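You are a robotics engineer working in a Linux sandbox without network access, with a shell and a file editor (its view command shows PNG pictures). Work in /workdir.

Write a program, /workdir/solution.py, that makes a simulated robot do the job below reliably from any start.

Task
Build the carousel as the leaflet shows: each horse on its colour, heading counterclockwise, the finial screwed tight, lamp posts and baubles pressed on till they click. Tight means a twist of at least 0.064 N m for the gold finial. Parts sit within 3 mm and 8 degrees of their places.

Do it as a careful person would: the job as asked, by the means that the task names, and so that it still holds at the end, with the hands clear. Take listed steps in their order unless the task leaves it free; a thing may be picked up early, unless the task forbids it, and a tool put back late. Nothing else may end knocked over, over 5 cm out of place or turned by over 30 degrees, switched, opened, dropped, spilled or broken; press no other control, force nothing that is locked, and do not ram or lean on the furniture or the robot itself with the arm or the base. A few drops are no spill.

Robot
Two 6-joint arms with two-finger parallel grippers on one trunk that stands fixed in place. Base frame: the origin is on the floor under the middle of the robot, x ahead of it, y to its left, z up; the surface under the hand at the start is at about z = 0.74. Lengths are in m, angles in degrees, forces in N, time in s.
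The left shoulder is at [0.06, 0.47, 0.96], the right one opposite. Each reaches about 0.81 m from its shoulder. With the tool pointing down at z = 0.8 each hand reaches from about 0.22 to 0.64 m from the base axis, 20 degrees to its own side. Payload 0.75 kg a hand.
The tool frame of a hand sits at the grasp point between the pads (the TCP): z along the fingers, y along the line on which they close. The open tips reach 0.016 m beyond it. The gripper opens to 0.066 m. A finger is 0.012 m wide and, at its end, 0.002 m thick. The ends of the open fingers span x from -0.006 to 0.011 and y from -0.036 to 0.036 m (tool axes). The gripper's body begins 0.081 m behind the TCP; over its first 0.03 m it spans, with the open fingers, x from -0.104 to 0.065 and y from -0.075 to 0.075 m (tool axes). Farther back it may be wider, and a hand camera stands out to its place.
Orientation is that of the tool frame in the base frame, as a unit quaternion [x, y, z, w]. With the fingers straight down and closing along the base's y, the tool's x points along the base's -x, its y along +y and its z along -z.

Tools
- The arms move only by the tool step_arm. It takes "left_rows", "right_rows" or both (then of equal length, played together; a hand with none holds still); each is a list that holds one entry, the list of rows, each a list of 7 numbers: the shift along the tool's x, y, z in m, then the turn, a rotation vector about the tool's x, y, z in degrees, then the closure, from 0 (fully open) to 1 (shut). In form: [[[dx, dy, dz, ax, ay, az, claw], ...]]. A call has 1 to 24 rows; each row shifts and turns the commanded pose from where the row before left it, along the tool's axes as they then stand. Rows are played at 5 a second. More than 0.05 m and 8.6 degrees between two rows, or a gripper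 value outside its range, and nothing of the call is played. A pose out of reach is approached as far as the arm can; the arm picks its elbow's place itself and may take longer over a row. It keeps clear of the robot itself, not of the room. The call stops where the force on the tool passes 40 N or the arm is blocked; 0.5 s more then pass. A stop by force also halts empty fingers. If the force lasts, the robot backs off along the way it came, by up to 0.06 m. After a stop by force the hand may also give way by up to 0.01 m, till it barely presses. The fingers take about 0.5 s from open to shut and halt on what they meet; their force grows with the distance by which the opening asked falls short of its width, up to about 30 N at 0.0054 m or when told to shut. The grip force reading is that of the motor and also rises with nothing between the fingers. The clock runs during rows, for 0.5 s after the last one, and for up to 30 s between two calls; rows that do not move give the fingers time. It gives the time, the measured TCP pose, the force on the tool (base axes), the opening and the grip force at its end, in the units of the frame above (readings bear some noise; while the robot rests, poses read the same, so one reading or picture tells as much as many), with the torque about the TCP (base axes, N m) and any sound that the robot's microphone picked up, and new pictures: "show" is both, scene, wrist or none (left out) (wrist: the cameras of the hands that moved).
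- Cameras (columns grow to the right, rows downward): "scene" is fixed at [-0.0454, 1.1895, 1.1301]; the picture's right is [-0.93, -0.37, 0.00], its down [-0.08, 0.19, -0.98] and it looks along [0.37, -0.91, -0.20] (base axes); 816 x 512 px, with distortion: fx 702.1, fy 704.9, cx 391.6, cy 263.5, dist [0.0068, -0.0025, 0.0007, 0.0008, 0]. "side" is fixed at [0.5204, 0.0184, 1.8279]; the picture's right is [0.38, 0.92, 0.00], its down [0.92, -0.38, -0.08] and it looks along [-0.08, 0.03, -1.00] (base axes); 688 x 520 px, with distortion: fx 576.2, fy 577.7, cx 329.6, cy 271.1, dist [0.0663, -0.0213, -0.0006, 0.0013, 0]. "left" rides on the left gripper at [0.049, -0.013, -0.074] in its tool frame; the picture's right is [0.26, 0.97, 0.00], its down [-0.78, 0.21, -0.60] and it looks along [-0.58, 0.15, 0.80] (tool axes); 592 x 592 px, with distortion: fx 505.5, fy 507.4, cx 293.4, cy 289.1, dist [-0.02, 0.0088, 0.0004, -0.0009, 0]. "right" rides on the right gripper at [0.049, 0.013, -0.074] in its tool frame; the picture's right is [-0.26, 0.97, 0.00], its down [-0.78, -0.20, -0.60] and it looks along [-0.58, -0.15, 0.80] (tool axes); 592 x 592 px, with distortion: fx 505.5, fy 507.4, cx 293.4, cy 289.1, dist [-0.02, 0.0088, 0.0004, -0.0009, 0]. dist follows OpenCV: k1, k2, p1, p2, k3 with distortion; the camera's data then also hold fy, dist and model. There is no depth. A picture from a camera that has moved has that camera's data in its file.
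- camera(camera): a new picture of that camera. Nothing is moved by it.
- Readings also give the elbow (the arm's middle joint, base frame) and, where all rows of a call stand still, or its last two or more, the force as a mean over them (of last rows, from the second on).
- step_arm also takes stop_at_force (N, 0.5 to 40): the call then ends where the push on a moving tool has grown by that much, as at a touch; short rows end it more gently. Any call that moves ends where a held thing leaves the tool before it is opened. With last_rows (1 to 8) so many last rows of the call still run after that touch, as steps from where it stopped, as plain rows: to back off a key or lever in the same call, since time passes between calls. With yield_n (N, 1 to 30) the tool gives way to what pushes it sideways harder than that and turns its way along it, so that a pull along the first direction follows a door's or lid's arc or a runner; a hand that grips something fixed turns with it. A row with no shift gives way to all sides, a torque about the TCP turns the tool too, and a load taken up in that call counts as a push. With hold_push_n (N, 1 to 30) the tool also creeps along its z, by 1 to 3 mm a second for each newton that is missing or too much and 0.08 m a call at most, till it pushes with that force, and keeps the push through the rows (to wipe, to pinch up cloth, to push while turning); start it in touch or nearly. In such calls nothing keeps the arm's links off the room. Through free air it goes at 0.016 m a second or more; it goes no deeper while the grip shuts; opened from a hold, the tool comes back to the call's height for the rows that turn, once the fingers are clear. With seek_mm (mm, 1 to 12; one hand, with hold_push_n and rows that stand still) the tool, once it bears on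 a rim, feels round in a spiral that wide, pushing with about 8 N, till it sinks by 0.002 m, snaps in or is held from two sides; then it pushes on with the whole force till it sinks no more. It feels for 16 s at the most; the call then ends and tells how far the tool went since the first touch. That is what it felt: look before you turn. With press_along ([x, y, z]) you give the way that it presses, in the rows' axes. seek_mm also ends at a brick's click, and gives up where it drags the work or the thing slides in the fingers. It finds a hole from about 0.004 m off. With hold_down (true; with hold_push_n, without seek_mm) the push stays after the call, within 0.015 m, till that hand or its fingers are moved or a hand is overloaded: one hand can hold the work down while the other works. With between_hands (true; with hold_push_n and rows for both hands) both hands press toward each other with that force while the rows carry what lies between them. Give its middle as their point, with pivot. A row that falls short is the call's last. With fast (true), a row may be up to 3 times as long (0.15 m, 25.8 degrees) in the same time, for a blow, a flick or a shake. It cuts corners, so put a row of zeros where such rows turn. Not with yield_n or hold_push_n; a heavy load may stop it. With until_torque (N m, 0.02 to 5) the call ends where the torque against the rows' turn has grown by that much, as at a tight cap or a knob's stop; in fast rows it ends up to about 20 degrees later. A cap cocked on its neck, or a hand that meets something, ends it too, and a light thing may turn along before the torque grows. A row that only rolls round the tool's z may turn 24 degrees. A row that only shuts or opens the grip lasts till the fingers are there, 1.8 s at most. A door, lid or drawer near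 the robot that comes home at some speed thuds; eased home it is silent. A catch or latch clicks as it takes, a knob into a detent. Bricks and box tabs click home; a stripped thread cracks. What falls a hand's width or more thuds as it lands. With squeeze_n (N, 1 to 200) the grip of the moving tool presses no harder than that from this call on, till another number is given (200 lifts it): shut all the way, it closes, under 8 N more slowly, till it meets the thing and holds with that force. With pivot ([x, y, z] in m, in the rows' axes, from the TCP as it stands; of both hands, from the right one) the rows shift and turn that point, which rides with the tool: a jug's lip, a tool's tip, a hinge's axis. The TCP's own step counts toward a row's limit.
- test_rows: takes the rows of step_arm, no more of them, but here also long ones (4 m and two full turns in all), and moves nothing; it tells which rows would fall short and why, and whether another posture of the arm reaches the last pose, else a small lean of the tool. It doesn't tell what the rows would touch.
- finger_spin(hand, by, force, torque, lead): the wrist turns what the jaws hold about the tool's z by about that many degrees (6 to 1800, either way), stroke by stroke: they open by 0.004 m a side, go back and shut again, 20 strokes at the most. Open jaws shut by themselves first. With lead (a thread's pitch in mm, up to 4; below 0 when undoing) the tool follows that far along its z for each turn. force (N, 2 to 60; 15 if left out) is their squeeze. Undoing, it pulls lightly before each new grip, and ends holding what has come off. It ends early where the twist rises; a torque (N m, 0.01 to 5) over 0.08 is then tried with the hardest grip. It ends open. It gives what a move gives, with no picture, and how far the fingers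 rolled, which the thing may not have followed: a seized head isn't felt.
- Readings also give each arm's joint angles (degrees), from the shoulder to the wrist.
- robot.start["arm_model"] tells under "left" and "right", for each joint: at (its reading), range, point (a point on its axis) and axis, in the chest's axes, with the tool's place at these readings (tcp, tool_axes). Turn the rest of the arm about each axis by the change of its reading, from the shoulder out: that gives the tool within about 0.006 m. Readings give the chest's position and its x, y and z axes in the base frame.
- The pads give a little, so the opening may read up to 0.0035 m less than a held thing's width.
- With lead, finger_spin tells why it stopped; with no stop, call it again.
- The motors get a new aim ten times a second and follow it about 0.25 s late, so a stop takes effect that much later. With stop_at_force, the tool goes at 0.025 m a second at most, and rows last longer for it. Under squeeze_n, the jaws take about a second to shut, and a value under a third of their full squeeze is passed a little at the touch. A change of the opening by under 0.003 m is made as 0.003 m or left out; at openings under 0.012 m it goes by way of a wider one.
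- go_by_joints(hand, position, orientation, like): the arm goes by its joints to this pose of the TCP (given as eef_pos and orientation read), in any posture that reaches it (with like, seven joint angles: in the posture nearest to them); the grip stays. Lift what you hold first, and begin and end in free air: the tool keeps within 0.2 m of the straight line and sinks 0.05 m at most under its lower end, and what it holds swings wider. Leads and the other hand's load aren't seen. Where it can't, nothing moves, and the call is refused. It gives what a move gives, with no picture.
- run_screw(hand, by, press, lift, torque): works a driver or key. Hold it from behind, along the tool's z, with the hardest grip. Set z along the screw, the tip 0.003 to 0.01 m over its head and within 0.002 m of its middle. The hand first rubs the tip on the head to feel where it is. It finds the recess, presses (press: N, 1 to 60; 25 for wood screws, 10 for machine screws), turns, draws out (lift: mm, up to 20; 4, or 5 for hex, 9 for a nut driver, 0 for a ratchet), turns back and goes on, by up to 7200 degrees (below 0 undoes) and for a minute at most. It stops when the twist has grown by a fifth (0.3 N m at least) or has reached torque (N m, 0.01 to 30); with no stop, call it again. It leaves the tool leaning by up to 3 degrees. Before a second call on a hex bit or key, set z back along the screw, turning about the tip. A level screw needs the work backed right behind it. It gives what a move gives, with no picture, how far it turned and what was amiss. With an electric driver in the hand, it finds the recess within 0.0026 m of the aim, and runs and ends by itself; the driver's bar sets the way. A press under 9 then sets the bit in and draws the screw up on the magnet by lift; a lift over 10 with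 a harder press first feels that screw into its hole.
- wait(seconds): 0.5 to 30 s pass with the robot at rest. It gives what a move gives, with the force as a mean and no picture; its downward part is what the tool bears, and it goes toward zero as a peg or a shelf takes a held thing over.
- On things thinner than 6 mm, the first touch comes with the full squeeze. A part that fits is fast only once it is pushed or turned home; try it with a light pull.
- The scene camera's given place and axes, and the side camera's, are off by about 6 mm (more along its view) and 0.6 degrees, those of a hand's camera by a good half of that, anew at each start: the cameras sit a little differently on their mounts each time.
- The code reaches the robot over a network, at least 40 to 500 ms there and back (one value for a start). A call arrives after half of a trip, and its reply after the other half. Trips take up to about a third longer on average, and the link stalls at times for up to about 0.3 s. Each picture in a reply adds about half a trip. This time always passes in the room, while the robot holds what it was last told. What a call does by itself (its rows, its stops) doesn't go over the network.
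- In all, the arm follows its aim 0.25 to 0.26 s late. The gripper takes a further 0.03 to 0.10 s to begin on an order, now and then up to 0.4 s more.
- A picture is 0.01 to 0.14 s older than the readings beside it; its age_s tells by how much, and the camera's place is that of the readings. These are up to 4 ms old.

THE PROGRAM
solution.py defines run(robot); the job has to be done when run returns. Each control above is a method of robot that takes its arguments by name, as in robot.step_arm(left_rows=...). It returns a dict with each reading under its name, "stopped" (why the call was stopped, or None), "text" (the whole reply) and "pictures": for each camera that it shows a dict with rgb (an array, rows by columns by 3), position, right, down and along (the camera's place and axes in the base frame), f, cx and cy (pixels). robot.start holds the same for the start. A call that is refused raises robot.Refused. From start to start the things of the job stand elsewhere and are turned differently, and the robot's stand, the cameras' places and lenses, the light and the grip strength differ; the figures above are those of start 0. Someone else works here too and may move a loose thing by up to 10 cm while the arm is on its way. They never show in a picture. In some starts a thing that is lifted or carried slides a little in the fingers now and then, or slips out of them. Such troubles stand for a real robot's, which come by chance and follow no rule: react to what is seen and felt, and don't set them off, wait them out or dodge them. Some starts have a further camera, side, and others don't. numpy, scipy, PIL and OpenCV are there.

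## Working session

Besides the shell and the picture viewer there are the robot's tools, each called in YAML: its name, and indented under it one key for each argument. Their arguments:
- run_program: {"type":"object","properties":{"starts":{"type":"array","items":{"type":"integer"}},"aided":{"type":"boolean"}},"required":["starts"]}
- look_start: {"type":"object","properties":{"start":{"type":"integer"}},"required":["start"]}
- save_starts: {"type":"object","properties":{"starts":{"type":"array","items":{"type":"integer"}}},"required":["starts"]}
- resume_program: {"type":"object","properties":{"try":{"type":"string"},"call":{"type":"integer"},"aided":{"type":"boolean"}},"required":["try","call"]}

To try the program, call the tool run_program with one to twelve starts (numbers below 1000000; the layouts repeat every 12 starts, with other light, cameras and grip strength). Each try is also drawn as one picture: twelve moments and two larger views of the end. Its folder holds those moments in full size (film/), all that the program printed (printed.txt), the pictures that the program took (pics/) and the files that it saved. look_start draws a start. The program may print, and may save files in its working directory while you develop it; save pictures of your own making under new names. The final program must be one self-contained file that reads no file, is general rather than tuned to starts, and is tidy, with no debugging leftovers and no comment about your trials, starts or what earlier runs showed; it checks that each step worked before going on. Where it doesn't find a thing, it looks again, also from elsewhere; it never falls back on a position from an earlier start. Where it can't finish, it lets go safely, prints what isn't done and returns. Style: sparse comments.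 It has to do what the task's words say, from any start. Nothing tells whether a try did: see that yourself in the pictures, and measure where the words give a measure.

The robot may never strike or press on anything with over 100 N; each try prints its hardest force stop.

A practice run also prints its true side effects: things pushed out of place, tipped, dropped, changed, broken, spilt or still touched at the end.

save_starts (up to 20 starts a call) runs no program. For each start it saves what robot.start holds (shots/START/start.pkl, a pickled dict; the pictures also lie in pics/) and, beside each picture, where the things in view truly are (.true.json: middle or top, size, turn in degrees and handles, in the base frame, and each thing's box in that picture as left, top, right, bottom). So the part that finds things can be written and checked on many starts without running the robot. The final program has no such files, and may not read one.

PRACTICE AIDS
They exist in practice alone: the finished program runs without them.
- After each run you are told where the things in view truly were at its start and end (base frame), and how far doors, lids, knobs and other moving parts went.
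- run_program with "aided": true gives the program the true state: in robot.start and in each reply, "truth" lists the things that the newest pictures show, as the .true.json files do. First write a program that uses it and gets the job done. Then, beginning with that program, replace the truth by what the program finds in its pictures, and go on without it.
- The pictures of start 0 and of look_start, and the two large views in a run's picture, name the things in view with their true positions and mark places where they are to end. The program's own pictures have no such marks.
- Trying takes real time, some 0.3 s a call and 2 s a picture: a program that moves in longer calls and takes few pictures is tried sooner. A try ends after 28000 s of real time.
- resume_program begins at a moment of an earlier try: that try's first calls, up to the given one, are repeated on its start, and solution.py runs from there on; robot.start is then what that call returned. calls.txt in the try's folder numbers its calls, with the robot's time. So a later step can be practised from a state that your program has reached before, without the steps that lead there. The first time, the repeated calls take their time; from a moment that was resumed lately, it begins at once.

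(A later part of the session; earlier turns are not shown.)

```bash
cd /workdir && cat src/10_core.py src/20_shapes.py src/40_arm.py
```

```text
"""Builds the toy carousel with both arms.

All poses are 4x4 matrices in the deck frame: origin in the middle of the carousel's deck, z up,
x toward the wind-up key. A part's own frame has its origin under its foot and z along its axis.
"""
import itertools

import cv2
import numpy as np
from scipy.sparse.csgraph import dijkstra
from scipy.spatial import cKDTree
from scipy.spatial.transform import Rotation

DEG = np.pi / 180
MM = 1e-3
X, Y, Z = 0, 1, 2
DOWN = np.array([0, 0, -1.0])
RANDOM = np.random.default_rng(1)
norm = np.linalg.norm
inv = np.linalg.inv


class Trouble(Exception):
    """A step did not work out; the hands are safe and it may be tried again."""


# ---------------------------------------------------------------- geometry

def turn(axis, angle):
    angle = np.asarray(angle, float)
    m = np.tile(np.eye(4), angle.shape + (1, 1))
    i, j = (axis + 1) % 3, (axis + 2) % 3
    m[..., i, i] = m[..., j, j] = np.cos(angle)
    m[..., j, i] = np.sin(angle)
    m[..., i, j] = -np.sin(angle)
    return m


def shift(x=0.0, y=0.0, z=0.0):
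    p = np.stack(np.broadcast_arrays(x, y, z), -1)
    m = np.tile(np.eye(4), p.shape[:-1] + (1, 1))
    m[..., :3, 3] = p
    return m


def frame(rotation, position):
    m = shift(*position)
    m[:3, :3] = rotation
    return m


def twist(v):
    """The pose of a shift v[:3] and a rotation vector v[3:]."""
    return frame(Rotation.from_rotvec(v[3:]).as_matrix(), v[:3])


def untwist(m):
    return np.r_[m[:3, 3], Rotation.from_matrix(m[:3, :3]).as_rotvec()]


def nudged(m, v):
    """The pose m shifted by v[:3] and turned about its own origin by v[3:], both in outer axes."""
    return frame(Rotation.from_rotvec(v[3:]).as_matrix() @ m[:3, :3], m[:3, 3] + v[:3])


def gap(a, b):
    """The nudge that takes pose a to pose b."""
    rotation = Rotation.from_matrix(b[..., :3, :3] @ np.swapaxes(a[..., :3, :3], -1, -2))
    return np.concatenate([b[..., :3, 3] - a[..., :3, 3], rotation.as_rotvec()], -1)


def apply(m, points):
    return np.asarray(points) @ np.swapaxes(m[..., :3, :3], -1, -2) + m[..., None, :3, 3]


def unit(v):
    return v / (norm(v, axis=-1, keepdims=True) + 1e-12)


def wrap(angle, period=2 * np.pi):
    return (angle + period / 2) % period - period / 2


def between(a, b):
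    """The shortest rotation vector that takes direction a to direction b."""
    axis = np.cross(a, b)
    return unit(axis) * np.arctan2(norm(axis), np.dot(a, b))


def combos(*ranges):
    return np.array(list(itertools.product(*ranges)), float).T


# ---------------------------------------------------------------- shapes (given in mm)

WOOD, GREY, GOLD, WHITE, PURPLE, TEAL, PINK, BLACK, OTHER, HOLE = range(10)
TABLE_Z, TRAY_Z = -50 * MM, -38 * MM
TRAY_LOW, TRAY_HIGH = np.array([-105, -329]) * MM, np.array([125, 329]) * MM
DECK_RADIUS = 79 * MM
TRAY_SOCKETS, SOCKET_DEPTH = combos((5, -60), (-140, -225, -295)).T * MM, 7 * MM
TRAY_PEGS = [(80, y) for y in (-130, -180, -230, -280)] + [(102, y) for y in (139, 191, 243, 295)] + [(-15, 295)]
PATCHES = (PURPLE, WHITE, PINK, TEAL)


def placed(m, faces):
    return [(apply(m, corners), colour) for corners, colour in faces]


def lathe(profile, sides=24):
    """Faces of a turned body. Rows are (radius, height[, colours of the band that ends there])."""
    a = np.arange(sides + 1) * 2 * np.pi / sides
    rings = [np.c_[r * np.cos(a), r * np.sin(a), np.full(sides + 1, z)] for r, z, *_ in profile]
    faces, colours = [], None
    for row, low, high in zip(profile[1:], rings, rings[1:]):
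        colours = row[2:] or colours
        for k in range(sides):
            faces.append((np.array([low[k], low[k + 1], high[k + 1], high[k]]), colours[k * len(colours) // sides]))
    return faces


def decal(outline, z, colour):
    return [(np.c_[outline, np.full(len(outline), z)], colour)]


def hull(low, high, colour):
    """Faces of the body between two counterclockwise convex outlines."""
    low, high = np.array(low, float), np.array(high, float)
    walls = [np.array([low[k - 1], low[k], high[k], high[k - 1]]) for k in range(len(low))]
    return [(corners, colour) for corners in walls + [low[::-1], high]]


def prism(outline, z0, z1, colour):
    return hull(decal(outline, z0, colour)[0][0], decal(outline, z1, colour)[0][0], colour)


def oblong(x0, x1, y0, y1):
    return [(x0, y0), (x1, y0), (x1, y1), (x0, y1)]


def square(half):
    return oblong(-half, half, -half, half)


def disc(radius, sides=16):
    a = np.arange(sides) * 2 * np.pi / sides
    return radius * np.c_[np.cos(a), np.sin(a)]


def slab(outline, y0, y1, colour):
    """A side outline (x, z) drawn out along y."""
    return placed(turn(X, np.pi / 2), prism(outline, -y1, -y0, colour))


class Shape:
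    """A triangle mesh with its edges and an even sprinkle of surface points."""

    def __init__(self, faces, spacing=3.0):
        fans = [((c[0], c[k], c[k + 1]), colour) for c, colour in faces for k in range(1, len(c) - 1)]
        corners = np.array([f[0] for f in fans]) * MM
        across = np.cross(corners[:, 1] - corners[:, 0], corners[:, 2] - corners[:, 0])
        real = norm(across, axis=1) > 1e-10
        self.corners, self.normals = corners[real], unit(across[real])
        self.colours = np.array([f[1] for f in fans])[real]
        users = {}
        for index, triangle in enumerate(np.round(self.corners, 6)):
            for k in range(3):
                users.setdefault(tuple(sorted((tuple(triangle[k - 1]), tuple(triangle[k])))), []).append(index)
        self.edges = np.array(list(users))
        self.sides = np.array([(u[0], u[-1]) for u in users.values()])
        a, b = self.sides.T
        self.creased = (self.normals[a] * self.normals[b]).sum(1) < 0.6
        self.marked = (a == b) | (self.colours[a] != self.colours[b])
        area = norm(across[real], axis=1) / 2
        rng = np.random.default_rng(0)
        count = int(6 * area.sum() / (spacing * MM) ** 2) + 300
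        owner = rng.choice(len(area), count, p=area / area.sum())
        points = (rng.dirichlet(np.ones(3), count)[:, :, None] * self.corners[owner]).sum(1)
        keep = np.unique(np.floor(points / (spacing * MM)), axis=0, return_index=True)[1]
        keep = rng.permutation(keep)
        self.points, self.owner = points[keep], owner[keep]
        self.vertices = np.unique(np.round(self.corners.reshape(-1, 3), 6), axis=0)
        self.middle = (self.vertices.min(0) + self.vertices.max(0)) / 2
        self.radius = norm(self.vertices - self.middle, axis=1).max()


def post_shape():
    return Shape(lathe([(0, 0), (2.2, 0, HOLE), (6.8, 0, GOLD), (6.8, 8), (2.3, 12), (2.3, 27), (6.5, 29, WHITE),
                        (6.5, 40), (6.8, 40.05, GOLD), (6.8, 41.5), (1, 45.7), (0, 46)]), 2)


def bauble_shape():
    return Shape(lathe([(0, 0), (2.2, 0, HOLE), (7, 0, PURPLE), (7, 9), (7.8, 11.3), (8.15, 14), (7.1, 18),
                        (4.7, 20.9), (0, 22.6)]), 2)


def finial_shape():
    return Shape(lathe([(0, 0), (2.7, 0, HOLE), (11.9, 0, GOLD), (11.9, 12), (4, 16), (7.8, 20), (7.8, 24), (3.9, 29),
                        (0.7, 35), (0, 35)]), 2)


def column_shape(colour):
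    faces = prism(square(8), 0, 9, WOOD) + lathe(
        [(0, 9), (16, 9, colour), (17, 10), (17, 11.45), (17.2, 11.5, GOLD), (17.2, 14.5), (17, 14.55, colour),
         (17, 44.5), (17.2, 44.55, GOLD), (17.2, 47.55), (17, 47.6, colour), (17, 49), (16, 50), (0, 50)], 32)
    if colour == TEAL:
        return Shape(faces + decal(square(8.4), 50.05, HOLE))
    return Shape(faces + lathe([(2.9, 50), (2.9, 103, GOLD), (2, 104), (0, 104)], 12), 2.5)


def horse_shape(colour):
    faces = prism(oblong(-8, 8, -4.9, 4.9), 0, 10.3, GOLD)
    faces += lathe([(1.95, 10.3), (1.95, 44, GOLD)], 10) + lathe([(1.95, 58), (1.95, 88, GOLD), (0, 88)], 10)
    faces += slab([(-15.3, 43.3), (12.4, 43.2), (13.3, 50), (5, 57.4), (-12.5, 57.2), (-17, 54)], -6, 6, colour)
    faces += slab([(4, 56), (13.3, 50), (17.6, 63), (16.7, 70.6), (14, 72), (9.6, 65.6)], -6, 6, colour)
    faces += slab([(16.6, 63), (23, 59.5), (25.4, 62), (18.7, 70.3), (15, 70)], -6, 6, colour)
    faces += slab(oblong(-6.5, 3.6, 50, 58), -6.5, 6.5, GOLD)
    faces += slab([(3.6, 58), (7, 58), (12, 71), (9.9, 71), (5.4, 65)], -2, 2, GOLD)
    faces += slab([(-24.9, 44.7), (-17.7, 52.4), (-16, 55.7), (-21, 56.3), (-24.8, 51.8)], -2, 2, GOLD)
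    for y0, y1 in ((-6, -2.2), (2.2, 6)):
        faces += slab([(-19.8, 31), (-13.2, 37.3), (-9.4, 45), (-14.5, 46), (-22.4, 31.6)], y0, y1, colour)
        faces += slab([(8.2, 44), (15.3, 37.8), (19.7, 37.6), (12.7, 47)], y0, y1, colour)
        faces += slab([(12.4, 30.8), (14.8, 30), (19.7, 37.6), (15.3, 37.8)], y0, y1, colour)
    return Shape(faces, 2.5)


def canopy_shape():
    stripes = (PINK, WHITE) * 8
    faces = lathe([(0, 0), (72.5, 0, OTHER), (72.5, 6, *stripes), (75.1, 7.3, GOLD), (75, 8.9), (72.9, 9.4),
                   (15, 30, *stripes), (15, 46, WHITE), (3.35, 46), (0, 46, HOLE)], 48)
    for k in range(4):
        faces += placed(turn(Z, k * 90 * DEG) @ shift(54), lathe(
            [(7.9, 13), (7.9, 21.7, WHITE), (1.9, 21.7), (1.9, 26.5, GOLD), (0, 26.5)], 12))
    return Shape(faces, 3.5)


def deck_shape():
    faces = lathe([(79, -38), (77.5, -8, OTHER), (79, -8), (79, -5.8), (77.8, -5.8), (77.8, 0), (0, 0, WOOD)], 64)
    faces += decal(square(8.4), 0.05, HOLE) + prism(oblong(80, 100, -11, 11), -26, -12, OTHER)
    for k, colour in enumerate(PATCHES):
        faces += placed(turn(Z, k * 90 * DEG), decal([(60, -16), (60, 16), (48, 27), (36, 16), (36, -16)], 0.03, colour)
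                        + decal(oblong(42.65, 53.35, -8.35, 8.35), 0.06, HOLE)
                        + placed(shift(47, 47), lathe([(1.9, 0), (1.9, 5.3, GOLD), (0, 5.3)], 12)))
    return Shape(faces, 4)


def tray_shape():
    (x0, y0), (x1, y1) = TRAY_LOW / MM, TRAY_HIGH / MM
    faces = decal(oblong(x0, x1, y0, y1), -38, GREY) + prism(oblong(x0, x1, y0, y1), -50, -38, OTHER)[:4]
    for x in (5, -60):
        faces += decal(oblong(x - 8.4, x + 8.4, -303.4, -286.6), -37.95, HOLE)
        for y in (-140, -225):
            faces += decal(oblong(x - 5.35, x + 5.35, y - 8.35, y + 8.35), -37.95, HOLE)
    for x, y in TRAY_PEGS:
        faces += placed(shift(x, y, -38), lathe([(1.8, 0), (1.8, 4, OTHER), (0, 4)], 8))
    return Shape(faces, 30)


def finger_shape(side):
    """A finger in tool axes, shut; side is +1 or -1 for the one on that side of y."""
    sections = [(16, -3.5, 8.5, 0, 2), (-20, -13, 15, 4, 17), (-50, -25, 27, 7.5, 26), (-72, -20, 20, 8, 27)]
    rings = [np.c_[oblong(x0, x1, *sorted((side * y0, side * y1))), np.full(4, z)] for z, x0, x1, y0, y1 in sections]
    return Shape([face for high, low in zip(rings, rings[1:]) for face in hull(low, high, BLACK)], 4)


DECK, TRAY, FINGER, FINGER_MATE = deck_shape(), tray_shape(), finger_shape(1), finger_shape(-1)

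# ---------------------------------------------------------------- arms

UPPER_ARM, FOREARM, HAND = np.array([0.06, 0, 0.3]), 0.3, 0.1997
JOINT_LOW = np.array([-175, -104, 2, -175, -105, -175]) * DEG
JOINT_HIGH = np.array([175, 70, 178, 175, 126, 175]) * DEG
FULL_OPENING = 66 * MM
FRICTION = np.array([0.26, 0.85, 0.42, 0.15, 0.18, 0.3]) * DEG
COMPLIANCE = np.array([0.6, 0.47, 0.4, 0.8, 0.55, 2.8]) * DEG
RUN_UP, SHOULDER = np.array([0.3, 0.4, 0.4, 0.4, 0.4, 0.4]) * DEG, np.eye(6)[1]
PARKED = np.array([0, -17, 110, 0, 85, 0]) * DEG
WORKPLACE = shift(0.52, 0, 0.79)
# Spread of the joint zeros, of the camera on its bracket and of the shoulder's place beside the deck.
ERROR_SPREAD = np.r_[[2.5 * DEG] * 6, [3.5 * MM] * 3, [0.4 * DEG] * 3, 0.05, 0.05, 0.012, 0.7 * DEG, 0.7 * DEG, 3 * DEG]
READING_SPREAD = np.r_[[0.15 * MM] * 3, [0.045 * DEG] * 3]


def links(q):
    """Frames of the upper arm, the forearm and the tool, seen from the shoulder."""
    q = np.moveaxis(q, -1, 0)
    upper = turn(Z, q[0]) @ turn(Y, q[1])
    fore = upper @ shift(*UPPER_ARM) @ turn(Y, q[2])
    return upper, fore, fore @ shift(z=FOREARM) @ turn(Z, q[3]) @ turn(Y, q[4]) @ turn(Z, q[5]) @ shift(z=HAND)


def angles(tool, near=None):
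    """The joint angles of tool poses seen from the shoulder, with the wrist posture nearest to `near`."""
    wrist = tool[..., :3, 3] - HAND * tool[..., :3, 2]
    span, upper = norm(wrist, axis=-1), norm(UPPER_ARM)
    waist = np.arctan2(wrist[..., 1], wrist[..., 0])
    slope = np.arccos(wrist[..., 2] / span)
    lift = slope - np.arccos(np.clip((upper ** 2 + span ** 2 - FOREARM ** 2) / (2 * upper * span), -1, 1))
    droop = slope + np.arccos(np.clip((FOREARM ** 2 + span ** 2 - upper ** 2) / (2 * FOREARM * span), -1, 1))
    lift = lift - np.arctan2(UPPER_ARM[0], UPPER_ARM[2])
    rest = turn(Y, -droop) @ turn(Z, -waist) @ tool
    q = np.stack([waist, lift, droop - lift, np.arctan2(rest[..., 1, 2], rest[..., 0, 2]),
                  np.arccos(np.clip(rest[..., 2, 2], -1, 1)), np.arctan2(rest[..., 2, 1], -rest[..., 2, 0])], -1)
    flipped = wrap(q * (1, 1, 1, 1, -1, 1) + (0, 0, 0, np.pi, 0, np.pi))
    if near is None:
        flip = np.abs(q[..., 3]) > 110 * DEG
    else:
        flip = np.abs(wrap(flipped - near)).sum(-1) < np.abs(wrap(q - near)).sum(-1)
    return np.where(flip[..., None], flipped, q)


def sag(q):
    """How far the soft joints hang beyond their command under the arm's own weight."""
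    upper, fore, tool = links(q)
    hand = 0.1 * tool[..., :3, 2] - 0.03 * tool[..., :3, 0]
    outward = np.stack([np.cos(q[..., 0]), np.sin(q[..., 0]), 0 * q[..., 0]], -1)
    elbow, forearm, reach = ((v * outward).sum(-1) for v in (fore[..., :3, 3], FOREARM * fore[..., :3, 2], hand))
    moment = np.cross(hand, (0, 0, -1))
    pitch = (fore @ turn(Z, q[..., 3]))[..., :3, 1]
    return DEG * np.stack([0 * elbow, 3.8 * elbow + 1.5 * forearm + 0.5 * reach, 1.9 * forearm + 1.5 * reach,
                           4 * (moment * fore[..., :3, 2]).sum(-1), 2.5 * (moment * pitch).sum(-1),
                           5 * (moment * tool[..., :3, 2]).sum(-1)], -1)


def jacobian(q, point):
    """Shift and turn of a point on the tool (in tool axes) per radian of each joint."""
    poses = links(q + 1e-6 * np.eye(7, 6, -1))[2] @ shift(*point)
    return np.array([gap(poses[0], pose) for pose in poses[1:]]).T / 1e-6


def strain(q):
    """A cost for awkward postures, infinite where the arm cannot work."""
    room = np.minimum(q - JOINT_LOW, JOINT_HIGH - q).min(-1) / DEG
    bend, pitch = q[..., 2] / DEG, np.abs(q[..., 4]) / DEG
    cost = sum(np.clip((soft - value) / (soft - hard), 0, None) ** 2 + np.where(value < hard, np.inf, 0)
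               for value, hard, soft in ((room, 5, 14), (bend, 29, 48), (pitch, 13, 26)))
    return cost + np.where(np.abs(q[..., 0]) > 100 * DEG, np.inf, 0)


class Arm:
    """One arm: its calibration against the deck and its moves. Joint angles q are as read."""

    def __init__(self, robot, side):
        self.robot, self.side = robot, side
        sign = 1 if side == "right" else -1
        self.signs = np.array([sign, 1, 1, sign, 1, sign])
        self.shoulder = shift(*np.add(robot.start["chest position"], robot.start["arm_model"][side]["point"][1]))
        self.whites, self.sounds = [], []
        self.note(robot.start)
        self.aim, self.bias, self.claw = self.q - sag(self.q), np.zeros(6), 0.0
        self.bracket = inv(self.shoulder @ links(self.q)[2]) @ View(robot.start["pictures"][side]).read
        self.stand = inv(WORKPLACE) @ self.shoulder
        self.errors, self.sightings = np.zeros(18), []
        self.part, self.hold = None, None

    def note(self, reply):
        def read(name):
            return np.array(reply[f"{self.side}_{name}"], float)

        tool = frame(Rotation.from_quat(read("orientation")).as_matrix(), read("eef_pos"))
        self.q = angles(inv(self.shoulder) @ tool, np.delete(read("joint angles"), 2) * DEG * self.signs)
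        self.wrench, self.opening = np.r_[read("contact_force"), read("moment")], float(read("opening"))
        self.reply = reply
        self.sounds += [str(reply["heard"])] if reply.get("heard") else []

    @property
    def base(self):
        return self.stand @ twist(self.errors[12:])

    @property
    def mount(self):
        return self.bracket @ twist(self.errors[6:12])

    def tool(self, q=None):
        return self.base @ links((self.q if q is None else q) + self.errors[:6])[2]

    def joints(self, tool, near=None):
        return angles(inv(self.base) @ tool, near) - self.errors[:6]

    def cameras(self, q, errors):
        return self.stand @ twist(errors[12:]) @ links(q + errors[:6])[2] @ self.bracket @ twist(errors[6:12])

    def calibrate(self, q, camera, firmness):
        """Takes in one more measured camera pose and fits the arm's errors to all of them."""
        spread = inv(firmness) + np.diag(READING_SPREAD ** 2)
        self.sightings.append((q, camera, np.linalg.cholesky(inv(spread)).T))
        qs, cameras, weights = (np.array(v) for v in zip(*self.sightings))

        def misses(errors):
            return (weights @ gap(cameras, self.cameras(qs, errors))[..., None])[..., 0]

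        trust = np.ones(len(qs))
        for _ in range(5):
            now = misses(self.errors)
            slopes = np.stack([misses(self.errors + step) - now for step in 1e-5 * np.diag(ERROR_SPREAD)], -1) / 1e-5
            slopes, now = (slopes * trust[:, None, None]).reshape(-1, 18), (now * trust[:, None]).ravel()
            self.errors = self.errors - ERROR_SPREAD * np.linalg.solve(
                slopes.T @ slopes + np.eye(18), slopes.T @ now + self.errors / ERROR_SPREAD)
            trust = 1 / np.sqrt(1 + (misses(self.errors) ** 2).sum(1) / 40)
        return norm(misses(self.errors)[-1])

    def swing(self, q):
        """Goes by the joints, straight to this posture."""
        aim = q - sag(q) + FRICTION * np.clip((q - self.q) / FRICTION, -1, 1)
        tool = self.shoulder @ links(aim)[2]
        try:
            self.note(self.robot.go_by_joints(hand=self.side, position=tool[:3, 3].tolist(),
                                              orientation=Rotation.from_matrix(tool[:3, :3]).as_quat().tolist(),
                                              like=np.insert(aim * self.signs / DEG, 2, 0).tolist()))
        except self.robot.Refused:
            return False
        self.aim, self.bias = aim, np.zeros(6)
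        self.resume()
        return True

    def resume(self):
        """After a stop, the command stands at the measured pose."""
        if self.reply["stopped"]:
            self.aim = self.q

    def play(self, aims, opening=None, **options):
        """Plays these commanded postures, one a row; False if the robot stopped on the way."""
        if opening is not None:
            self.claw = float(np.clip(1 - opening / FULL_OPENING, 0, 1))
        path = [self.aim]
        for aim in aims:
            step = gap(*links(np.array([path[-1], aim]))[2])
            pieces = int(max(norm(step[:3]) / 0.04, norm(step[3:]) / (7 * DEG))) + 1
            path += list(np.linspace(path[-1], aim, pieces + 1)[1:])
        tools = links(np.array(path))[2]
        rows = [[*(untwist(inv(a) @ b) / (1, 1, 1, DEG, DEG, DEG)).tolist(), self.claw] for a, b in zip(tools, tools[1:])]
        for first in range(0, len(rows), 24):
            self.note(self.robot.step_arm(**{f"{self.side}_rows": [rows[first:first + 24]]}, **options))
            self.aim = path[min(first + 24, len(rows))]
            self.resume()
            if self.reply["stopped"]:
                return False
        return True

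    def rest(self, rows=1, opening=None, **options):
        return self.play([self.aim] * rows, opening, **options)

    def course(self, tools, pace):
        """Commands that take the tool straight through these poses, allowing for sag and friction."""
        aims, start, q = [], self.tool(), self.q
        drag = np.clip((self.aim - self.bias - q + sag(q)) / FRICTION, -1, 1)
        for tool in tools:
            step = gap(start, tool)
            count = int(max(norm(step[:3]) / pace, norm(step[3:]) / (5 * DEG))) + 1
            for share in np.arange(1, count + 1) / count:
                before, q = q, self.joints(nudged(start, step * share), q)
                drag = np.clip(drag + (q - before) / (0.06 * DEG), -1, 1)
                aims.append(q - sag(q) + FRICTION * drag + self.bias)
            start = tool
        return aims

    def glide(self, *tools, pace=0.02, **options):
        return self.play(self.course(tools, pace), **options)

    def slacken(self, **options):
        """Takes all push off the tool."""
        return self.play([self.q - sag(self.q)], **options)

    def motions(self, point):
        """How a point of the tool moves per radian of each joint."""
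        return self.base[:3, :3] @ jacobian(self.q + self.errors[:6], point)[:3]

    def give(self, force, point):
        """The change of command that makes a point of the tool push with this force."""
        return COMPLIANCE * (force @ self.motions(point))

    def poise(self, tool, point, height, tolerance, tries):
        """Comes to rest where the shoulder alone lowers a point of the tool to its place from about this height.

        Each try runs every joint the same way, so that its friction acts alike and can be allowed for."""
        arc = self.motions(point)[:, 1]
        q = self.joints(tool, self.q) + SHOULDER * height / arc[2]
        loose = np.ones(6, bool)
        for attempt in range(tries):
            aim = np.where(loose, q - sag(q) + self.bias, self.q - sag(self.q))
            back, ahead = aim - loose * (RUN_UP + FRICTION), aim + loose * FRICTION
            if not self.play([back, back, ahead - loose * RUN_UP / 2, ahead]):
                break
            miss = (apply(self.tool(), [point]) - apply(tool, [point]))[0]
            aside = miss - arc * miss[2] / arc[2]
            if norm(aside) < tolerance * (1 + attempt / 5) and abs(miss[2] - height) < 0.6 * height + MM:
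                break
            self.bias = self.bias + loose * (q - self.q) * (0.7 if attempt == 0 else 0.4)
            loose[0] = abs(aside @ unit(self.motions(point)[:, 0])) > tolerance / 2
        return aside

    def dip(self, point, distance, force):
        """Lowers a point of the tool by the shoulder while friction holds the other joints, then bears down."""
        step = SHOULDER * distance / -self.motions(point)[2, 1]
        start = self.q - sag(self.q) + SHOULDER * FRICTION
        return self.play([start, start + step / 2, start + step, start + step + self.give(force * DOWN, point)])

    def locate(self, view):
        """Gives a view of this arm its camera's pose and the fingers that stand in it."""
        tool = self.tool(view.q)
        view.pose = tool @ self.mount
        view.screens = [(FINGER, tool @ shift(y=view.opening / 2)), (FINGER_MATE, tool @ shift(y=-view.opening / 2))]

    def look(self):
        self.rest(show="wrist")
        view = View(self.reply["pictures"][self.side])
        view.arm, view.q, view.opening = self, self.q, self.opening
        self.locate(view)
        white = view.white_point()
        if white is not None and self.part is None:
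            self.whites.append(white)
        view.classify(np.median(self.whites or [(4.9, 4.85, 4.8)], 0))
        return view
```

```bash
cd /workdir && cat src/30_vision.py src/50_room.py src/60_deck.py
```

```text
# ---------------------------------------------------------------- pictures

# Colour and its share, then middle and spread of log(r/g), log(b/g) and log brightness, with the tray as neutral grey.
SHADES = np.array([
    (WOOD, 0.75, 0.15, -0.28, 0.58, 0.03, 0.035, 0.12),
    (WOOD, 0.25, 0.17, -0.31, 0.25, 0.03, 0.04, 0.3),
    (GREY, 0.8, 0, 0, 0.03, 0.025, 0.025, 0.15),
    (GREY, 0.2, 0.02, -0.02, -0.3, 0.03, 0.035, 0.2),
    (GOLD, 0.12, 0.12, -0.55, 0.6, 0.08, 0.15, 0.15),
    (GOLD, 0.55, 0.29, -0.8, 0.2, 0.05, 0.12, 0.3),
    (GOLD, 0.33, 0.4, -1, 0.05, 0.07, 0.18, 0.3),
    (WHITE, 0.35, 0.04, -0.16, 0.62, 0.03, 0.04, 0.15),
    (WHITE, 0.4, 0.01, -0.05, 0.65, 0.03, 0.04, 0.13),
    (WHITE, 0.25, 0.08, -0.16, 0.2, 0.05, 0.06, 0.25),
    (PURPLE, 1, 0.31, 0.55, 0.2, 0.06, 0.1, 0.35),
    (TEAL, 1, -0.7, -0.1, 0.1, 0.25, 0.05, 0.35),
    (PINK, 1, 0.62, 0.2, 0.45, 0.1, 0.08, 0.3),
    (BLACK, 1, 0.08, -0.11, -0.95, 0.06, 0.06, 0.3),
])
WOOD_TINT = np.array([0.56, 0.4, 0.12])
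HUE_BINS, LIGHT_BINS = 0.25 * np.sinh(np.linspace(-2.7, 2, 70)), np.linspace(-1.8, 1, 26)


def colour_odds():
    """The odds of each colour for every bin of the three features."""
    features = combos(HUE_BINS, HUE_BINS, LIGHT_BINS).T
    odds = np.zeros((HOLE + 1, len(features)), np.float32)
    for colour, share, *row in SHADES:
        off = (((features - row[:3]) / row[3:]) ** 2).sum(1)
        odds[int(colour)] += share * (1 + off / 8) ** -5.5 / np.prod(row[3:])
    odds[OTHER] += 0.5
    return odds / odds.sum(0)


ODDS = colour_odds()


def cast(origin, rays, scene):
    """For each ray: distance, colour and index of the first of the scene's (shape, pose) pairs that it meets."""
    far = np.full(len(rays), np.inf)
    colour, which = np.full(len(rays), -1), np.full(len(rays), -1)
    for index, (shape, pose) in enumerate(scene):
        eye, own = (origin - pose[:3, 3]) @ pose[:3, :3], rays @ pose[:3, :3]
        near = np.flatnonzero(norm(np.cross(own, shape.middle - eye), axis=1) < shape.radius)
        corners = shape.corners - eye
        front = (corners[:, 0] * shape.normals).sum(1) < -1e-9
        if not len(near) or not front.any():
            continue
        a, b, c = corners[front].transpose(1, 0, 2)
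        volume = (a * np.cross(b, c)).sum(1, keepdims=True)
        u, v, w = (np.float32(own[near]) @ np.float32(np.cross(p, q) / volume).T for p, q in ((b, c), (c, a), (a, b)))
        closeness = np.where(np.minimum(np.minimum(u, v), w) >= -1e-4, u + v + w, 0)
        first = closeness.argmax(1)
        distance = 1 / (closeness[np.arange(len(near)), first] + 1e-9)
        nearer = distance < np.minimum(far[near], 10)
        hit = near[nearer]
        far[hit], colour[hit], which[hit] = distance[nearer], shape.colours[front][first[nearer]], index
    return far, colour, which


def ground(points):
    """Height of the table, the tray or the deck under these points."""
    x, y = points[..., 0], points[..., 1]
    on_tray = (x > TRAY_LOW[0]) & (x < TRAY_HIGH[0]) & (y > TRAY_LOW[1]) & (y < TRAY_HIGH[1])
    return np.where(x * x + y * y < DECK_RADIUS ** 2, 0, np.where(on_tray, TRAY_Z, TABLE_Z))


class View:
    """One picture, freed of distortion, with the pose of its camera."""

    def __init__(self, picture):
        self.focal = np.array([picture["f"], picture.get("fy", picture["f"])])
        self.centre = np.array([picture["cx"], picture["cy"]])
        lens = np.array([[self.focal[0], 0, self.centre[0]], [0, self.focal[1], self.centre[1]], [0, 0, 1]])
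        self.rgb = cv2.undistort(picture["rgb"], lens, np.array(picture.get("dist", np.zeros(5)), float))
        self.size = np.array(self.rgb.shape[1::-1])
        u, _, vt = np.linalg.svd(np.c_[picture["right"], picture["down"], picture["along"]])
        self.read = frame(u @ vt, picture["position"])
        self.pose = self.read
        self.shades = self.covered = None
        self.screens = []

    def project(self, points):
        local = (points - self.pose[:3, 3]) @ self.pose[:3, :3]
        return local[..., :2] / np.maximum(local[..., 2:], 1e-3) * self.focal + self.centre

    def rays(self, pixels):
        flat = (np.asarray(pixels, float) - self.centre) / self.focal
        return unit(np.concatenate([flat, np.ones(flat.shape[:-1] + (1,))], -1)) @ self.pose[:3, :3].T

    def on_level(self, pixels, z):
        rays = self.rays(pixels)
        return self.pose[:3, 3] + rays * (z - self.pose[2, 3]) / np.minimum(rays[..., 2:], -1e-3)

    def holds(self, pixels, margin=2):
        return ((pixels > margin) & (pixels < self.size - 1 - margin)).all(-1)

    def white_point(self):
        """Log colour of the tray in this picture's light, judged from the tray and table in view."""
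        pixels = combos(range(8, self.size[0], 10), range(8, self.size[1], 10)).T.astype(int)
        shade = np.log(self.rgb[pixels[:, 1], pixels[:, 0]] + 6.0)
        points = self.on_level(pixels, TRAY_Z)
        bare = (np.abs(points[:, :2] - (-0.05, 0)) < (0.24, 0.55)).all(1) & (shade.max(1) > 4.2)
        warmth = shade[:, 0] - shade[:, 2]
        tray = bare & (ground(points) == TRAY_Z) & (warmth < 0.25) & (norm(points[:, :2], axis=1) > 0.1)
        table = bare & (ground(points) == TABLE_Z) & (warmth > 0.25) & (shade[:, 0] < np.log(256))
        votes = np.r_[shade[tray], shade[table] - WOOD_TINT]
        return np.median(votes, 0) if len(votes) > 150 else None

    def features(self, white):
        shade = np.log(cv2.GaussianBlur(np.float32(self.rgb), (0, 0), 0.8) + 6) - np.float32(white)
        return np.dstack([shade[..., 0] - shade[..., 1], shade[..., 2] - shade[..., 1], shade.max(2)])

    def classify(self, white):
        bins = [np.searchsorted((edges[1:] + edges[:-1]) / 2, feature)
                for edges, feature in zip((HUE_BINS, HUE_BINS, LIGHT_BINS), np.moveaxis(self.features(white), 2, 0))]
        self.shades = np.int32((bins[0] * len(HUE_BINS) + bins[1]) * len(LIGHT_BINS) + bins[2])

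    def index(self, pixels):
        index = np.clip(pixels + 0.5, 0, self.size - 1).astype(int)
        return index[..., 1], index[..., 0]

    def share(self, pixels, colours):
        """How surely each pixel has the given colour."""
        return ODDS[colours, self.shades[self.index(pixels)]]

    def cover(self, things):
        """Marks where these (shape, pose) pairs and the fingers stand in the picture."""
        self.covered = np.zeros(self.rgb.shape[:2], np.uint8)
        for shape, pose in [*things, *self.screens]:
            corners = apply(pose, shape.corners)
            facing = ((self.pose[:3, 3] - corners[:, 0]) * (shape.normals @ pose[:3, :3].T)).sum(1) > 0
            ahead = ((corners - self.pose[:3, 3]) @ self.pose[:3, 2]).max(1) > 0.01
            if self.holds(self.project(corners), -200).any():
                for triangle in np.int32(np.clip(self.project(corners[facing & ahead]), -3e4, 3e4)):
                    cv2.fillConvexPoly(self.covered, triangle, 1)
        self.covered = cv2.dilate(self.covered, np.ones((3, 3), np.uint8))

    def shows(self, pixels):
        return self.holds(pixels) & (self.covered[self.index(pixels)] == 0)

    def outline(self, shape, pose, others=(), pitch=5):
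        """Points on the visible edges of a shape: place, picture normal and the colours behind and ahead."""
        eye = self.pose[:3, 3]
        facing = (((eye - pose[:3, 3]) @ pose[:3, :3] - shape.corners[:, 0]) * shape.normals).sum(1) > 0
        a, b = facing[shape.sides.T]
        ends = apply(pose, shape.edges[(a != b) | (a & shape.marked)].reshape(-1, 3)).reshape(-1, 2, 3)
        ends = ends[((ends - eye) @ self.pose[:3, 2] > 0.01).any(1)]
        reach = np.maximum(norm(ends.mean(1) - eye, axis=1), 0.03)
        across = norm(np.cross(ends[:, 1] - ends[:, 0], unit(ends.mean(1) - eye)), axis=1)
        marks = np.r_[0, np.cumsum(across / reach * self.focal[0])]
        along = np.arange(pitch / 2, marks[-1], max(pitch, marks[-1] / 700))
        edge = np.searchsorted(marks, along) - 1
        step = ends[edge, 1] - ends[edge, 0]
        points = ends[edge, 0] + step * ((along - marks[edge]) / np.diff(marks)[edge])[:, None]
        pixels = self.project(points)
        tangents = unit(self.project(points + unit(step) * 1e-4) - pixels)
        normals = tangents[:, ::-1] * (1, -1)
        inside = self.holds(pixels, 5)
        points, pixels, normals = points[inside], pixels[inside], normals[inside]
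        scene = [(shape, pose), *others, *self.screens]
        rays = self.rays(np.r_[pixels - 1.2 * normals, pixels + 1.2 * normals])
        far, colour, which = (v.reshape(2, -1) for v in cast(eye, rays, scene))
        depth = norm(points - eye, axis=1)
        own = (which == 0) & (np.abs(far - depth) < 0.004 + 0.012 * depth)
        clear = (far > depth - 0.002) | own
        keep = own.any(0) & clear.all(0) & (colour[0] != colour[1])
        colour = np.where((which == 0) | (colour == colour[::-1]), colour, -1)
        keep &= ((colour >= 0) & (colour != OTHER)).any(0)
        return points[keep], normals[keep], colour[:, keep]

    def match(self, points, normals, colours, reach):
        """Looks along each normal for the edge; gives its pixel and a weight from 0 to 1."""
        steps = np.arange(-reach - 4, reach + 4.1)
        pixels = self.project(points)
        line = pixels[:, None] + normals[:, None] * steps[:, None]
        aside = normals[:, None, ::-1] * (1, -1)
        profile = np.log(6 + sum(cv2.remap(self.rgb, np.float32(line + k * aside), None, cv2.INTER_LINEAR)
                                 / 3 for k in (-1.2, 0, 1.2)))
        linear = np.exp(profile)
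        slope = linear[:, 2:] - linear[:, :-2]
        slope = norm(slope, axis=2) + norm(slope - slope.mean(2, keepdims=True), axis=2)
        strength = slope[:, 3:-3]

        def sides(values):
            n = len(steps) - 8
            return ((values[:, 1:1 + n] + values[:, 2:2 + n]) / 2, (values[:, 6:6 + n] + values[:, 7:7 + n]) / 2)

        fit = np.zeros_like(strength)
        light = sides(profile.mean(2))
        for side, colour in enumerate(colours):
            found = sides(self.share(line, np.maximum(colour, 0)[:, None]))
            contrast = np.where((colour == HOLE)[:, None], np.clip(3 * (light[1 - side] - light[side]), 0, 1),
                                found[side] * (1 - found[1 - side]))
            fit = np.maximum(fit, contrast * ((colour >= 0) & (colour != OTHER))[:, None])
        dark = np.maximum(*sides(self.share(line, BLACK))) * ~np.isin(colours, (BLACK, HOLE, OTHER)).any(0)[:, None]
        peak = (strength >= slope[:, 2:-4]) & (strength > slope[:, 4:-2]) & self.holds(line[:, 4:-4])
        merit = peak * (0.08 + 0.92 * fit) * (1 - 0.9 * dark) * np.minimum(strength / 25, 1)
        best = (merit * np.sqrt(strength) * np.exp(-0.7 * (steps[4:-4] / reach) ** 2)).argmax(1)
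        rows = np.arange(len(points))
        before, top, after = (slope[rows, best + 3 + k] for k in (-1, 0, 1))
        offset = steps[best + 4] + np.clip(0.5 * (before - after) / (before - 2 * top + after - 1e-6), -1, 1)
        return pixels + normals * offset[:, None], merit[rows, best]

    def slopes(self, points, normals, about):
        """How far each point moves along its picture normal per nudge of its body about a point."""
        local = (points - self.pose[:3, 3]) @ self.pose[:3, :3]
        pull = normals * self.focal / local[:, 2:]
        pull = np.c_[pull, -(pull * local[:, :2]).sum(1) / local[:, 2]] @ self.pose[:3, :3].T
        return np.c_[pull, np.cross(points - about, pull)]

    def evidence(self, shape, pose, others, reach, about, pitch=5):
        """Normal equations for a nudge of the shape, and how many of its edge points were seen and met."""
        points, normals, colours = self.outline(shape, pose, others, pitch)
        if len(points) < 4:
            return np.zeros((0, 6)), np.zeros(0), np.zeros(0)
        found, weight = self.match(points, normals, colours, reach)
        return self.slopes(points, normals, about), ((found - self.project(points)) * normals).sum(1), weight


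def solve(slopes, offsets, weights, stiffness, pull, reach):
    """Robust least squares for a nudge; the prior has this stiffness and wants the nudge `pull`."""
    nudge, noise = np.zeros(6), max(0.5, reach / 5)
    for scale in (4, 2.5, 1.5, 1):
        w = weights / (1 + ((offsets - slopes @ nudge) / (noise * scale)) ** 2) ** 2 / noise ** 2 / 4
        firmness = slopes.T @ (w[:, None] * slopes) + stiffness
        nudge = np.linalg.solve(firmness, slopes.T @ (w * offsets) + stiffness @ pull)
    return nudge, firmness


def fit_shape(shape, pose, views, prior, others=(), reaches=(8, 5, 3, 2)):
    """Fits a pose to the edges in the views. prior(pose) gives a stiffness and the nudge that it wants.

    Returns the pose, the share of edge points that were met, their number, and the pose's stiffness."""
    for reach in reaches:
        about = apply(pose, shape.middle[None])[0]
        slopes, offsets, weights = (np.concatenate(v) for v in zip(*(
            view.evidence(shape, pose, others, reach, about) for view in views)))
        nudge, firmness = solve(slopes, offsets, weights, *prior(pose), reach)
        pose = shift(*about) @ twist(nudge) @ shift(*-about) @ pose
    met = np.minimum(2 * weights, 1) / (1 + ((offsets - slopes @ nudge) / 1.2) ** 4)
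    return pose, met.sum() / (len(met) + 3), len(met), firmness


# ---------------------------------------------------------------- room to move

CELL = 1.5 * MM
CORNER = np.array([-0.45, -0.8])
FLOOR_PLAN = CORNER + CELL * np.moveaxis(np.mgrid[:600, :1068], 0, -1)
TRAVEL_MARGINS = np.array([3, 10, 20]) * MM
JOINT_WEIGHTS = np.array([1, 1, 0.8, 0.35, 0.35, 0.2])


def hand_points():
    """Points on a fingertip, on the rest of that finger and on the hand's body, in tool axes."""
    body = prism(oblong(-20, 22, -77, 77), -98, -72, BLACK) + prism(oblong(20, 64, -25, 25), -93, -69, BLACK)
    body += prism(oblong(-113, -65, -22, 22), -134, -98, BLACK) + prism(oblong(-65, 20, -25, 25), -130, -90, BLACK)
    body += lathe([(38, -240), (38, -130, BLACK)], 12)
    tip = np.r_[FINGER.vertices, FINGER.points]
    finger = np.r_[FINGER.vertices, Shape([(c / MM, BLACK) for c in FINGER.corners], 9).points]
    return tip[tip[:, 2] > -8 * MM], finger[finger[:, 2] <= -8 * MM], Shape(body, 15)


TIP_POINTS, FINGER_POINTS, BODY = hand_points()
BODY_POINTS = BODY.points
SLEEVE = Shape(lathe([(0, 0), (40, 0, BLACK), (40, 330), (0, 330)], 8), 22)


def limbs(arm):
    """The (shape, pose) pairs of an arm from the elbow on."""
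    _, fore, tool = (arm.base @ link for link in links(arm.q + arm.errors[:6]))
    return [(FINGER, tool @ shift(y=arm.opening / 2)), (FINGER_MATE, tool @ shift(y=-arm.opening / 2)), (BODY, tool),
            (SLEEVE, fore)]


def burden(arm):
    return [(arm.part.shape, arm.tool() @ arm.hold)] if arm.part else []


def cells(points):
    return np.clip(((points[..., :2] - CORNER) / CELL + 0.5).astype(int), 0, np.array(FLOOR_PLAN.shape[:2]) - 1)


def stamp(heights, shape, pose):
    """Raises the height map to cover a shape."""
    points = apply(pose, np.r_[shape.points, shape.vertices])
    np.maximum.at(heights, tuple(cells(points).T), points[:, 2])


class Terrain:
    """A height map of everything that the hands must stay clear of, and the things that hang above it."""

    def __init__(self, heights, things=(), hanging=()):
        self.heights, self.widened = heights.copy(), {}
        for shape, pose in things:
            stamp(self.heights, shape, pose)
        self.hanging = hanging and cKDTree(np.concatenate([apply(pose, shape.points[:600]) for shape, pose in hanging]))

    def height(self, points, margin):
        size = 2 * round(margin / CELL) + 1
        if size not in self.widened:
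            self.widened[size] = cv2.dilate(self.heights, cv2.getStructuringElement(cv2.MORPH_ELLIPSE, (size, size)))
        index = cells(points)
        return self.widened[size][index[..., 0], index[..., 1]]

    def headroom(self, poses, points, margin):
        """For each pose, the least height of its points over all that lies within the margin of them."""
        rooms = [np.zeros(0)]
        for first in range(0, len(poses), 400):
            placed_points = apply(np.float32(poses[first:first + 400]), np.float32(points))
            rooms.append((placed_points[..., 2] - self.height(placed_points, margin)).min(1))
        return np.concatenate(rooms)

    def clears(self, tools, opening, extra=0.0):
        """Whether the hand is free at each of these poses; extra widens its margins."""
        free = np.ones(len(tools), bool)
        for points, margin, lift in ((TIP_POINTS, 1.5 * MM, -1.5 * MM), (FINGER_POINTS, 3 * MM, 0)):
            points = points + (0, opening / 2, 0)
            free[free] = self.headroom(tools[free], np.r_[points, points * (1, -1, 1)], margin + extra) > lift
        free[free] = self.headroom(tools[free], BODY_POINTS, 9 * MM + extra) > 5 * MM + extra
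        return free

    def passes(self, arm, postures, margin):
        """Whether the hand and its load keep this far from everything in each posture."""
        fingers = np.r_[FINGER.vertices, FINGER_POINTS] + (0, arm.opening / 2, 0)
        points = np.r_[fingers, fingers * (1, -1, 1), BODY_POINTS]
        if arm.part:
            points = np.r_[points, apply(arm.hold, arm.part.shape.points[:400])]
        tools = arm.tool(postures)
        free = (self.headroom(tools, points, margin) > margin) & self.spares(arm, postures)
        if self.hanging:
            sleeves = arm.base @ links(postures[free] + arm.errors[:6])[1]
            limb = np.concatenate([apply(tools[free], points[::2]), apply(sleeves, SLEEVE.points)], 1)
            free[free] = np.isinf(self.hanging.query(limb, distance_upper_bound=margin + 12 * MM)[0]).all(1)
        return free

    def spares(self, arm, postures):
        """Whether the forearm is free in each posture."""
        return self.headroom(arm.base @ links(postures + arm.errors[:6])[1], SLEEVE.points, 15 * MM) > 5 * MM


def detours(arm, q):
    """Postures above and behind this one."""
    lifted = q - np.array([6, 14, 26])[:, None] * DEG * SHOULDER
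    backed = arm.joints(shift(z=np.array([0.01, 0.04, 0.06])) @ arm.tool(q) @ shift(z=np.array([-0.04, -0.04, -0.1])), q)
    return np.r_[lifted, backed, [np.r_[q[0], PARKED[1:5], q[5]]]]


def travel(arm, goal, terrain):
    """Takes the arm to a posture by its joints, round what is in the way; False if it is stopped."""
    def level(postures):
        return sum(terrain.passes(arm, postures, margin) for margin in TRAVEL_MARGINS)

    def blocked(a, b):
        path = np.linspace(a, b, 3 + int(norm((b - a) * JOINT_WEIGHTS) / (1.2 * DEG)))
        from_ends = norm(arm.tool(path)[:, None, :3, 3] - arm.tool(ends)[:, :3, 3], axis=2)
        needed = np.minimum((end_levels + np.maximum(from_ends // (20 * MM) - 1, -0.5)).min(1), len(TRAVEL_MARGINS))
        return (level(path) < np.floor(needed)).any()

    ends = np.array([arm.q, goal])
    end_levels = level(ends)
    nodes = np.r_[detours(arm, arm.q), detours(arm, goal)]
    share = RANDOM.uniform(0, 1, (80, 1))
    scatter = RANDOM.normal((0, -12, 0, 0, 0, 0), (14, 14, 20, 25, 25, 25), (80, 6)) * DEG
    nodes = np.r_[nodes, share * arm.q + (1 - share) * goal + scatter]
    nodes = nodes[np.isfinite(strain(nodes + arm.errors[:6]))]
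    nodes = np.r_[ends, nodes[terrain.passes(arm, nodes, TRAVEL_MARGINS[-1])]]
    lengths = norm((nodes - nodes[:, None]) * JOINT_WEIGHTS, axis=2) + 20 * DEG
    here, checked = 0, set()
    for _ in range(300):
        costs, onward = dijkstra(lengths, indices=1, return_predecessors=True)
        if not np.isfinite(costs[here]):
            break
        route = [here]
        while route[-1] != 1:
            route.append(onward[route[-1]])
        a, b = next((leg for leg in zip(route, route[1:]) if leg not in checked), route[:2])
        if (a, b) not in checked:
            checked.add((a, b))
            if not blocked(nodes[a], nodes[b]):
                continue
        elif swing_far(arm, nodes[b]):
            if b == 1 or arm.reply["stopped"]:
                return not arm.reply["stopped"]
            here = b
            continue
        lengths[a, b] = lengths[b, a] = np.inf
    raise Trouble(f"the {arm.side} arm finds no free way")


def swing_far(arm, goal, depth=2):
    """Swings to a posture, by halves where the robot refuses the whole way."""
    return arm.swing(goal) or depth > 0 and swing_far(arm, (arm.q + goal) / 2, depth - 1) and swing_far(
        arm, goal, depth - 1)


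def viewpoints(arm, target, distances, terrain, margin):
    """Postures from which the arm's camera faces the target: the postures, their lines of sight and costs."""
    azimuth, lean, spin, distance = combos(range(0, 360, 30), (8, 22, 36, 50, 64), range(0, 360, 30), distances)
    cameras = turn(Z, azimuth * DEG) @ turn(Y, np.pi - lean * DEG) @ turn(Z, spin * DEG) @ arm.mount
    cameras[:, :3, 3] = target - cameras[:, :3, 2] * distance[:, None]
    q = arm.joints(cameras @ inv(arm.mount))
    cost = strain(q + arm.errors[:6])
    good = np.isfinite(cost)
    good[good] = terrain.passes(arm, q[good], margin)
    return q[good], cameras[good, :3, 2], cost[good]

# ---------------------------------------------------------------- finding the deck

def deck_pattern(yaw, step):
    """Weights for the colours of the deck's top as seen from above, turned by yaw."""
    xy = np.moveaxis(np.mgrid[-26:27, -26:27], 0, -1).reshape(-1, 2) * step
    eye = np.array([0, 0, 2.0])
    colour = cast(eye, unit(np.c_[xy, 0 * xy[:, 0]] - eye), [(DECK, turn(Z, yaw))])[1].reshape(53, 53)
    top = (colour >= 0) & (colour != HOLE)
    return {c: np.float32((colour == c) / (colour == c).sum() - (c != WOOD) * 2 * (top & (colour != c)) / top.sum())
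            for c in (WOOD, PURPLE, TEAL, PINK)}


def spot_deck(view, span, yaws, step=3 * MM):
    """Where the deck's colours fit best, as a pose, or None."""
    half = round(span / step) + 26
    xy = np.moveaxis(np.mgrid[-half:half + 1, -half:half + 1], 0, -1) * step
    pixels = view.project(np.dstack([xy, 0 * xy[..., 0]]))
    maps = {c: np.float32(view.share(pixels, c) * view.holds(pixels)) for c in (WOOD, PURPLE, TEAL, PINK)}
    best, pose = 1.7, None
    for yaw in yaws:
        score = sum(cv2.matchTemplate(maps[c], weights, cv2.TM_CCORR) for c, weights in deck_pattern(yaw, step).items())
        if score.max() > best:
            i, j = np.unravel_index(score.argmax(), score.shape)
            best, pose = score.max(), shift(*xy[i + 26, j + 26]) @ turn(Z, yaw)
    return pose


def sight_deck(view, guess=None, others=()):
    """Measures the camera's pose against the deck and adds it to the arm's calibration."""
    start = np.eye(4) if guess is None else guess
    stiffness = np.diag(np.repeat([1 / 0.02, 1 / (4 * DEG)], 3) ** 2)
    reaches = (4, 3, 2) if guess is None else (14, 10, 7, 5, 3, 2, 2)
    pose, met, count, firmness = fit_shape(DECK, start, [view], lambda p: (stiffness, gap(p, start)), others, reaches)
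    if met < 0.55 or met * count < 40:
        return None
    camera = inv(pose) @ view.pose
    lever = np.eye(6)
    lever[:3, 3:] = -np.cross(camera[:3, 3] - DECK.middle, np.eye(3))
    return camera, lever.T @ (firmness - 0.9 * stiffness) @ lever
```

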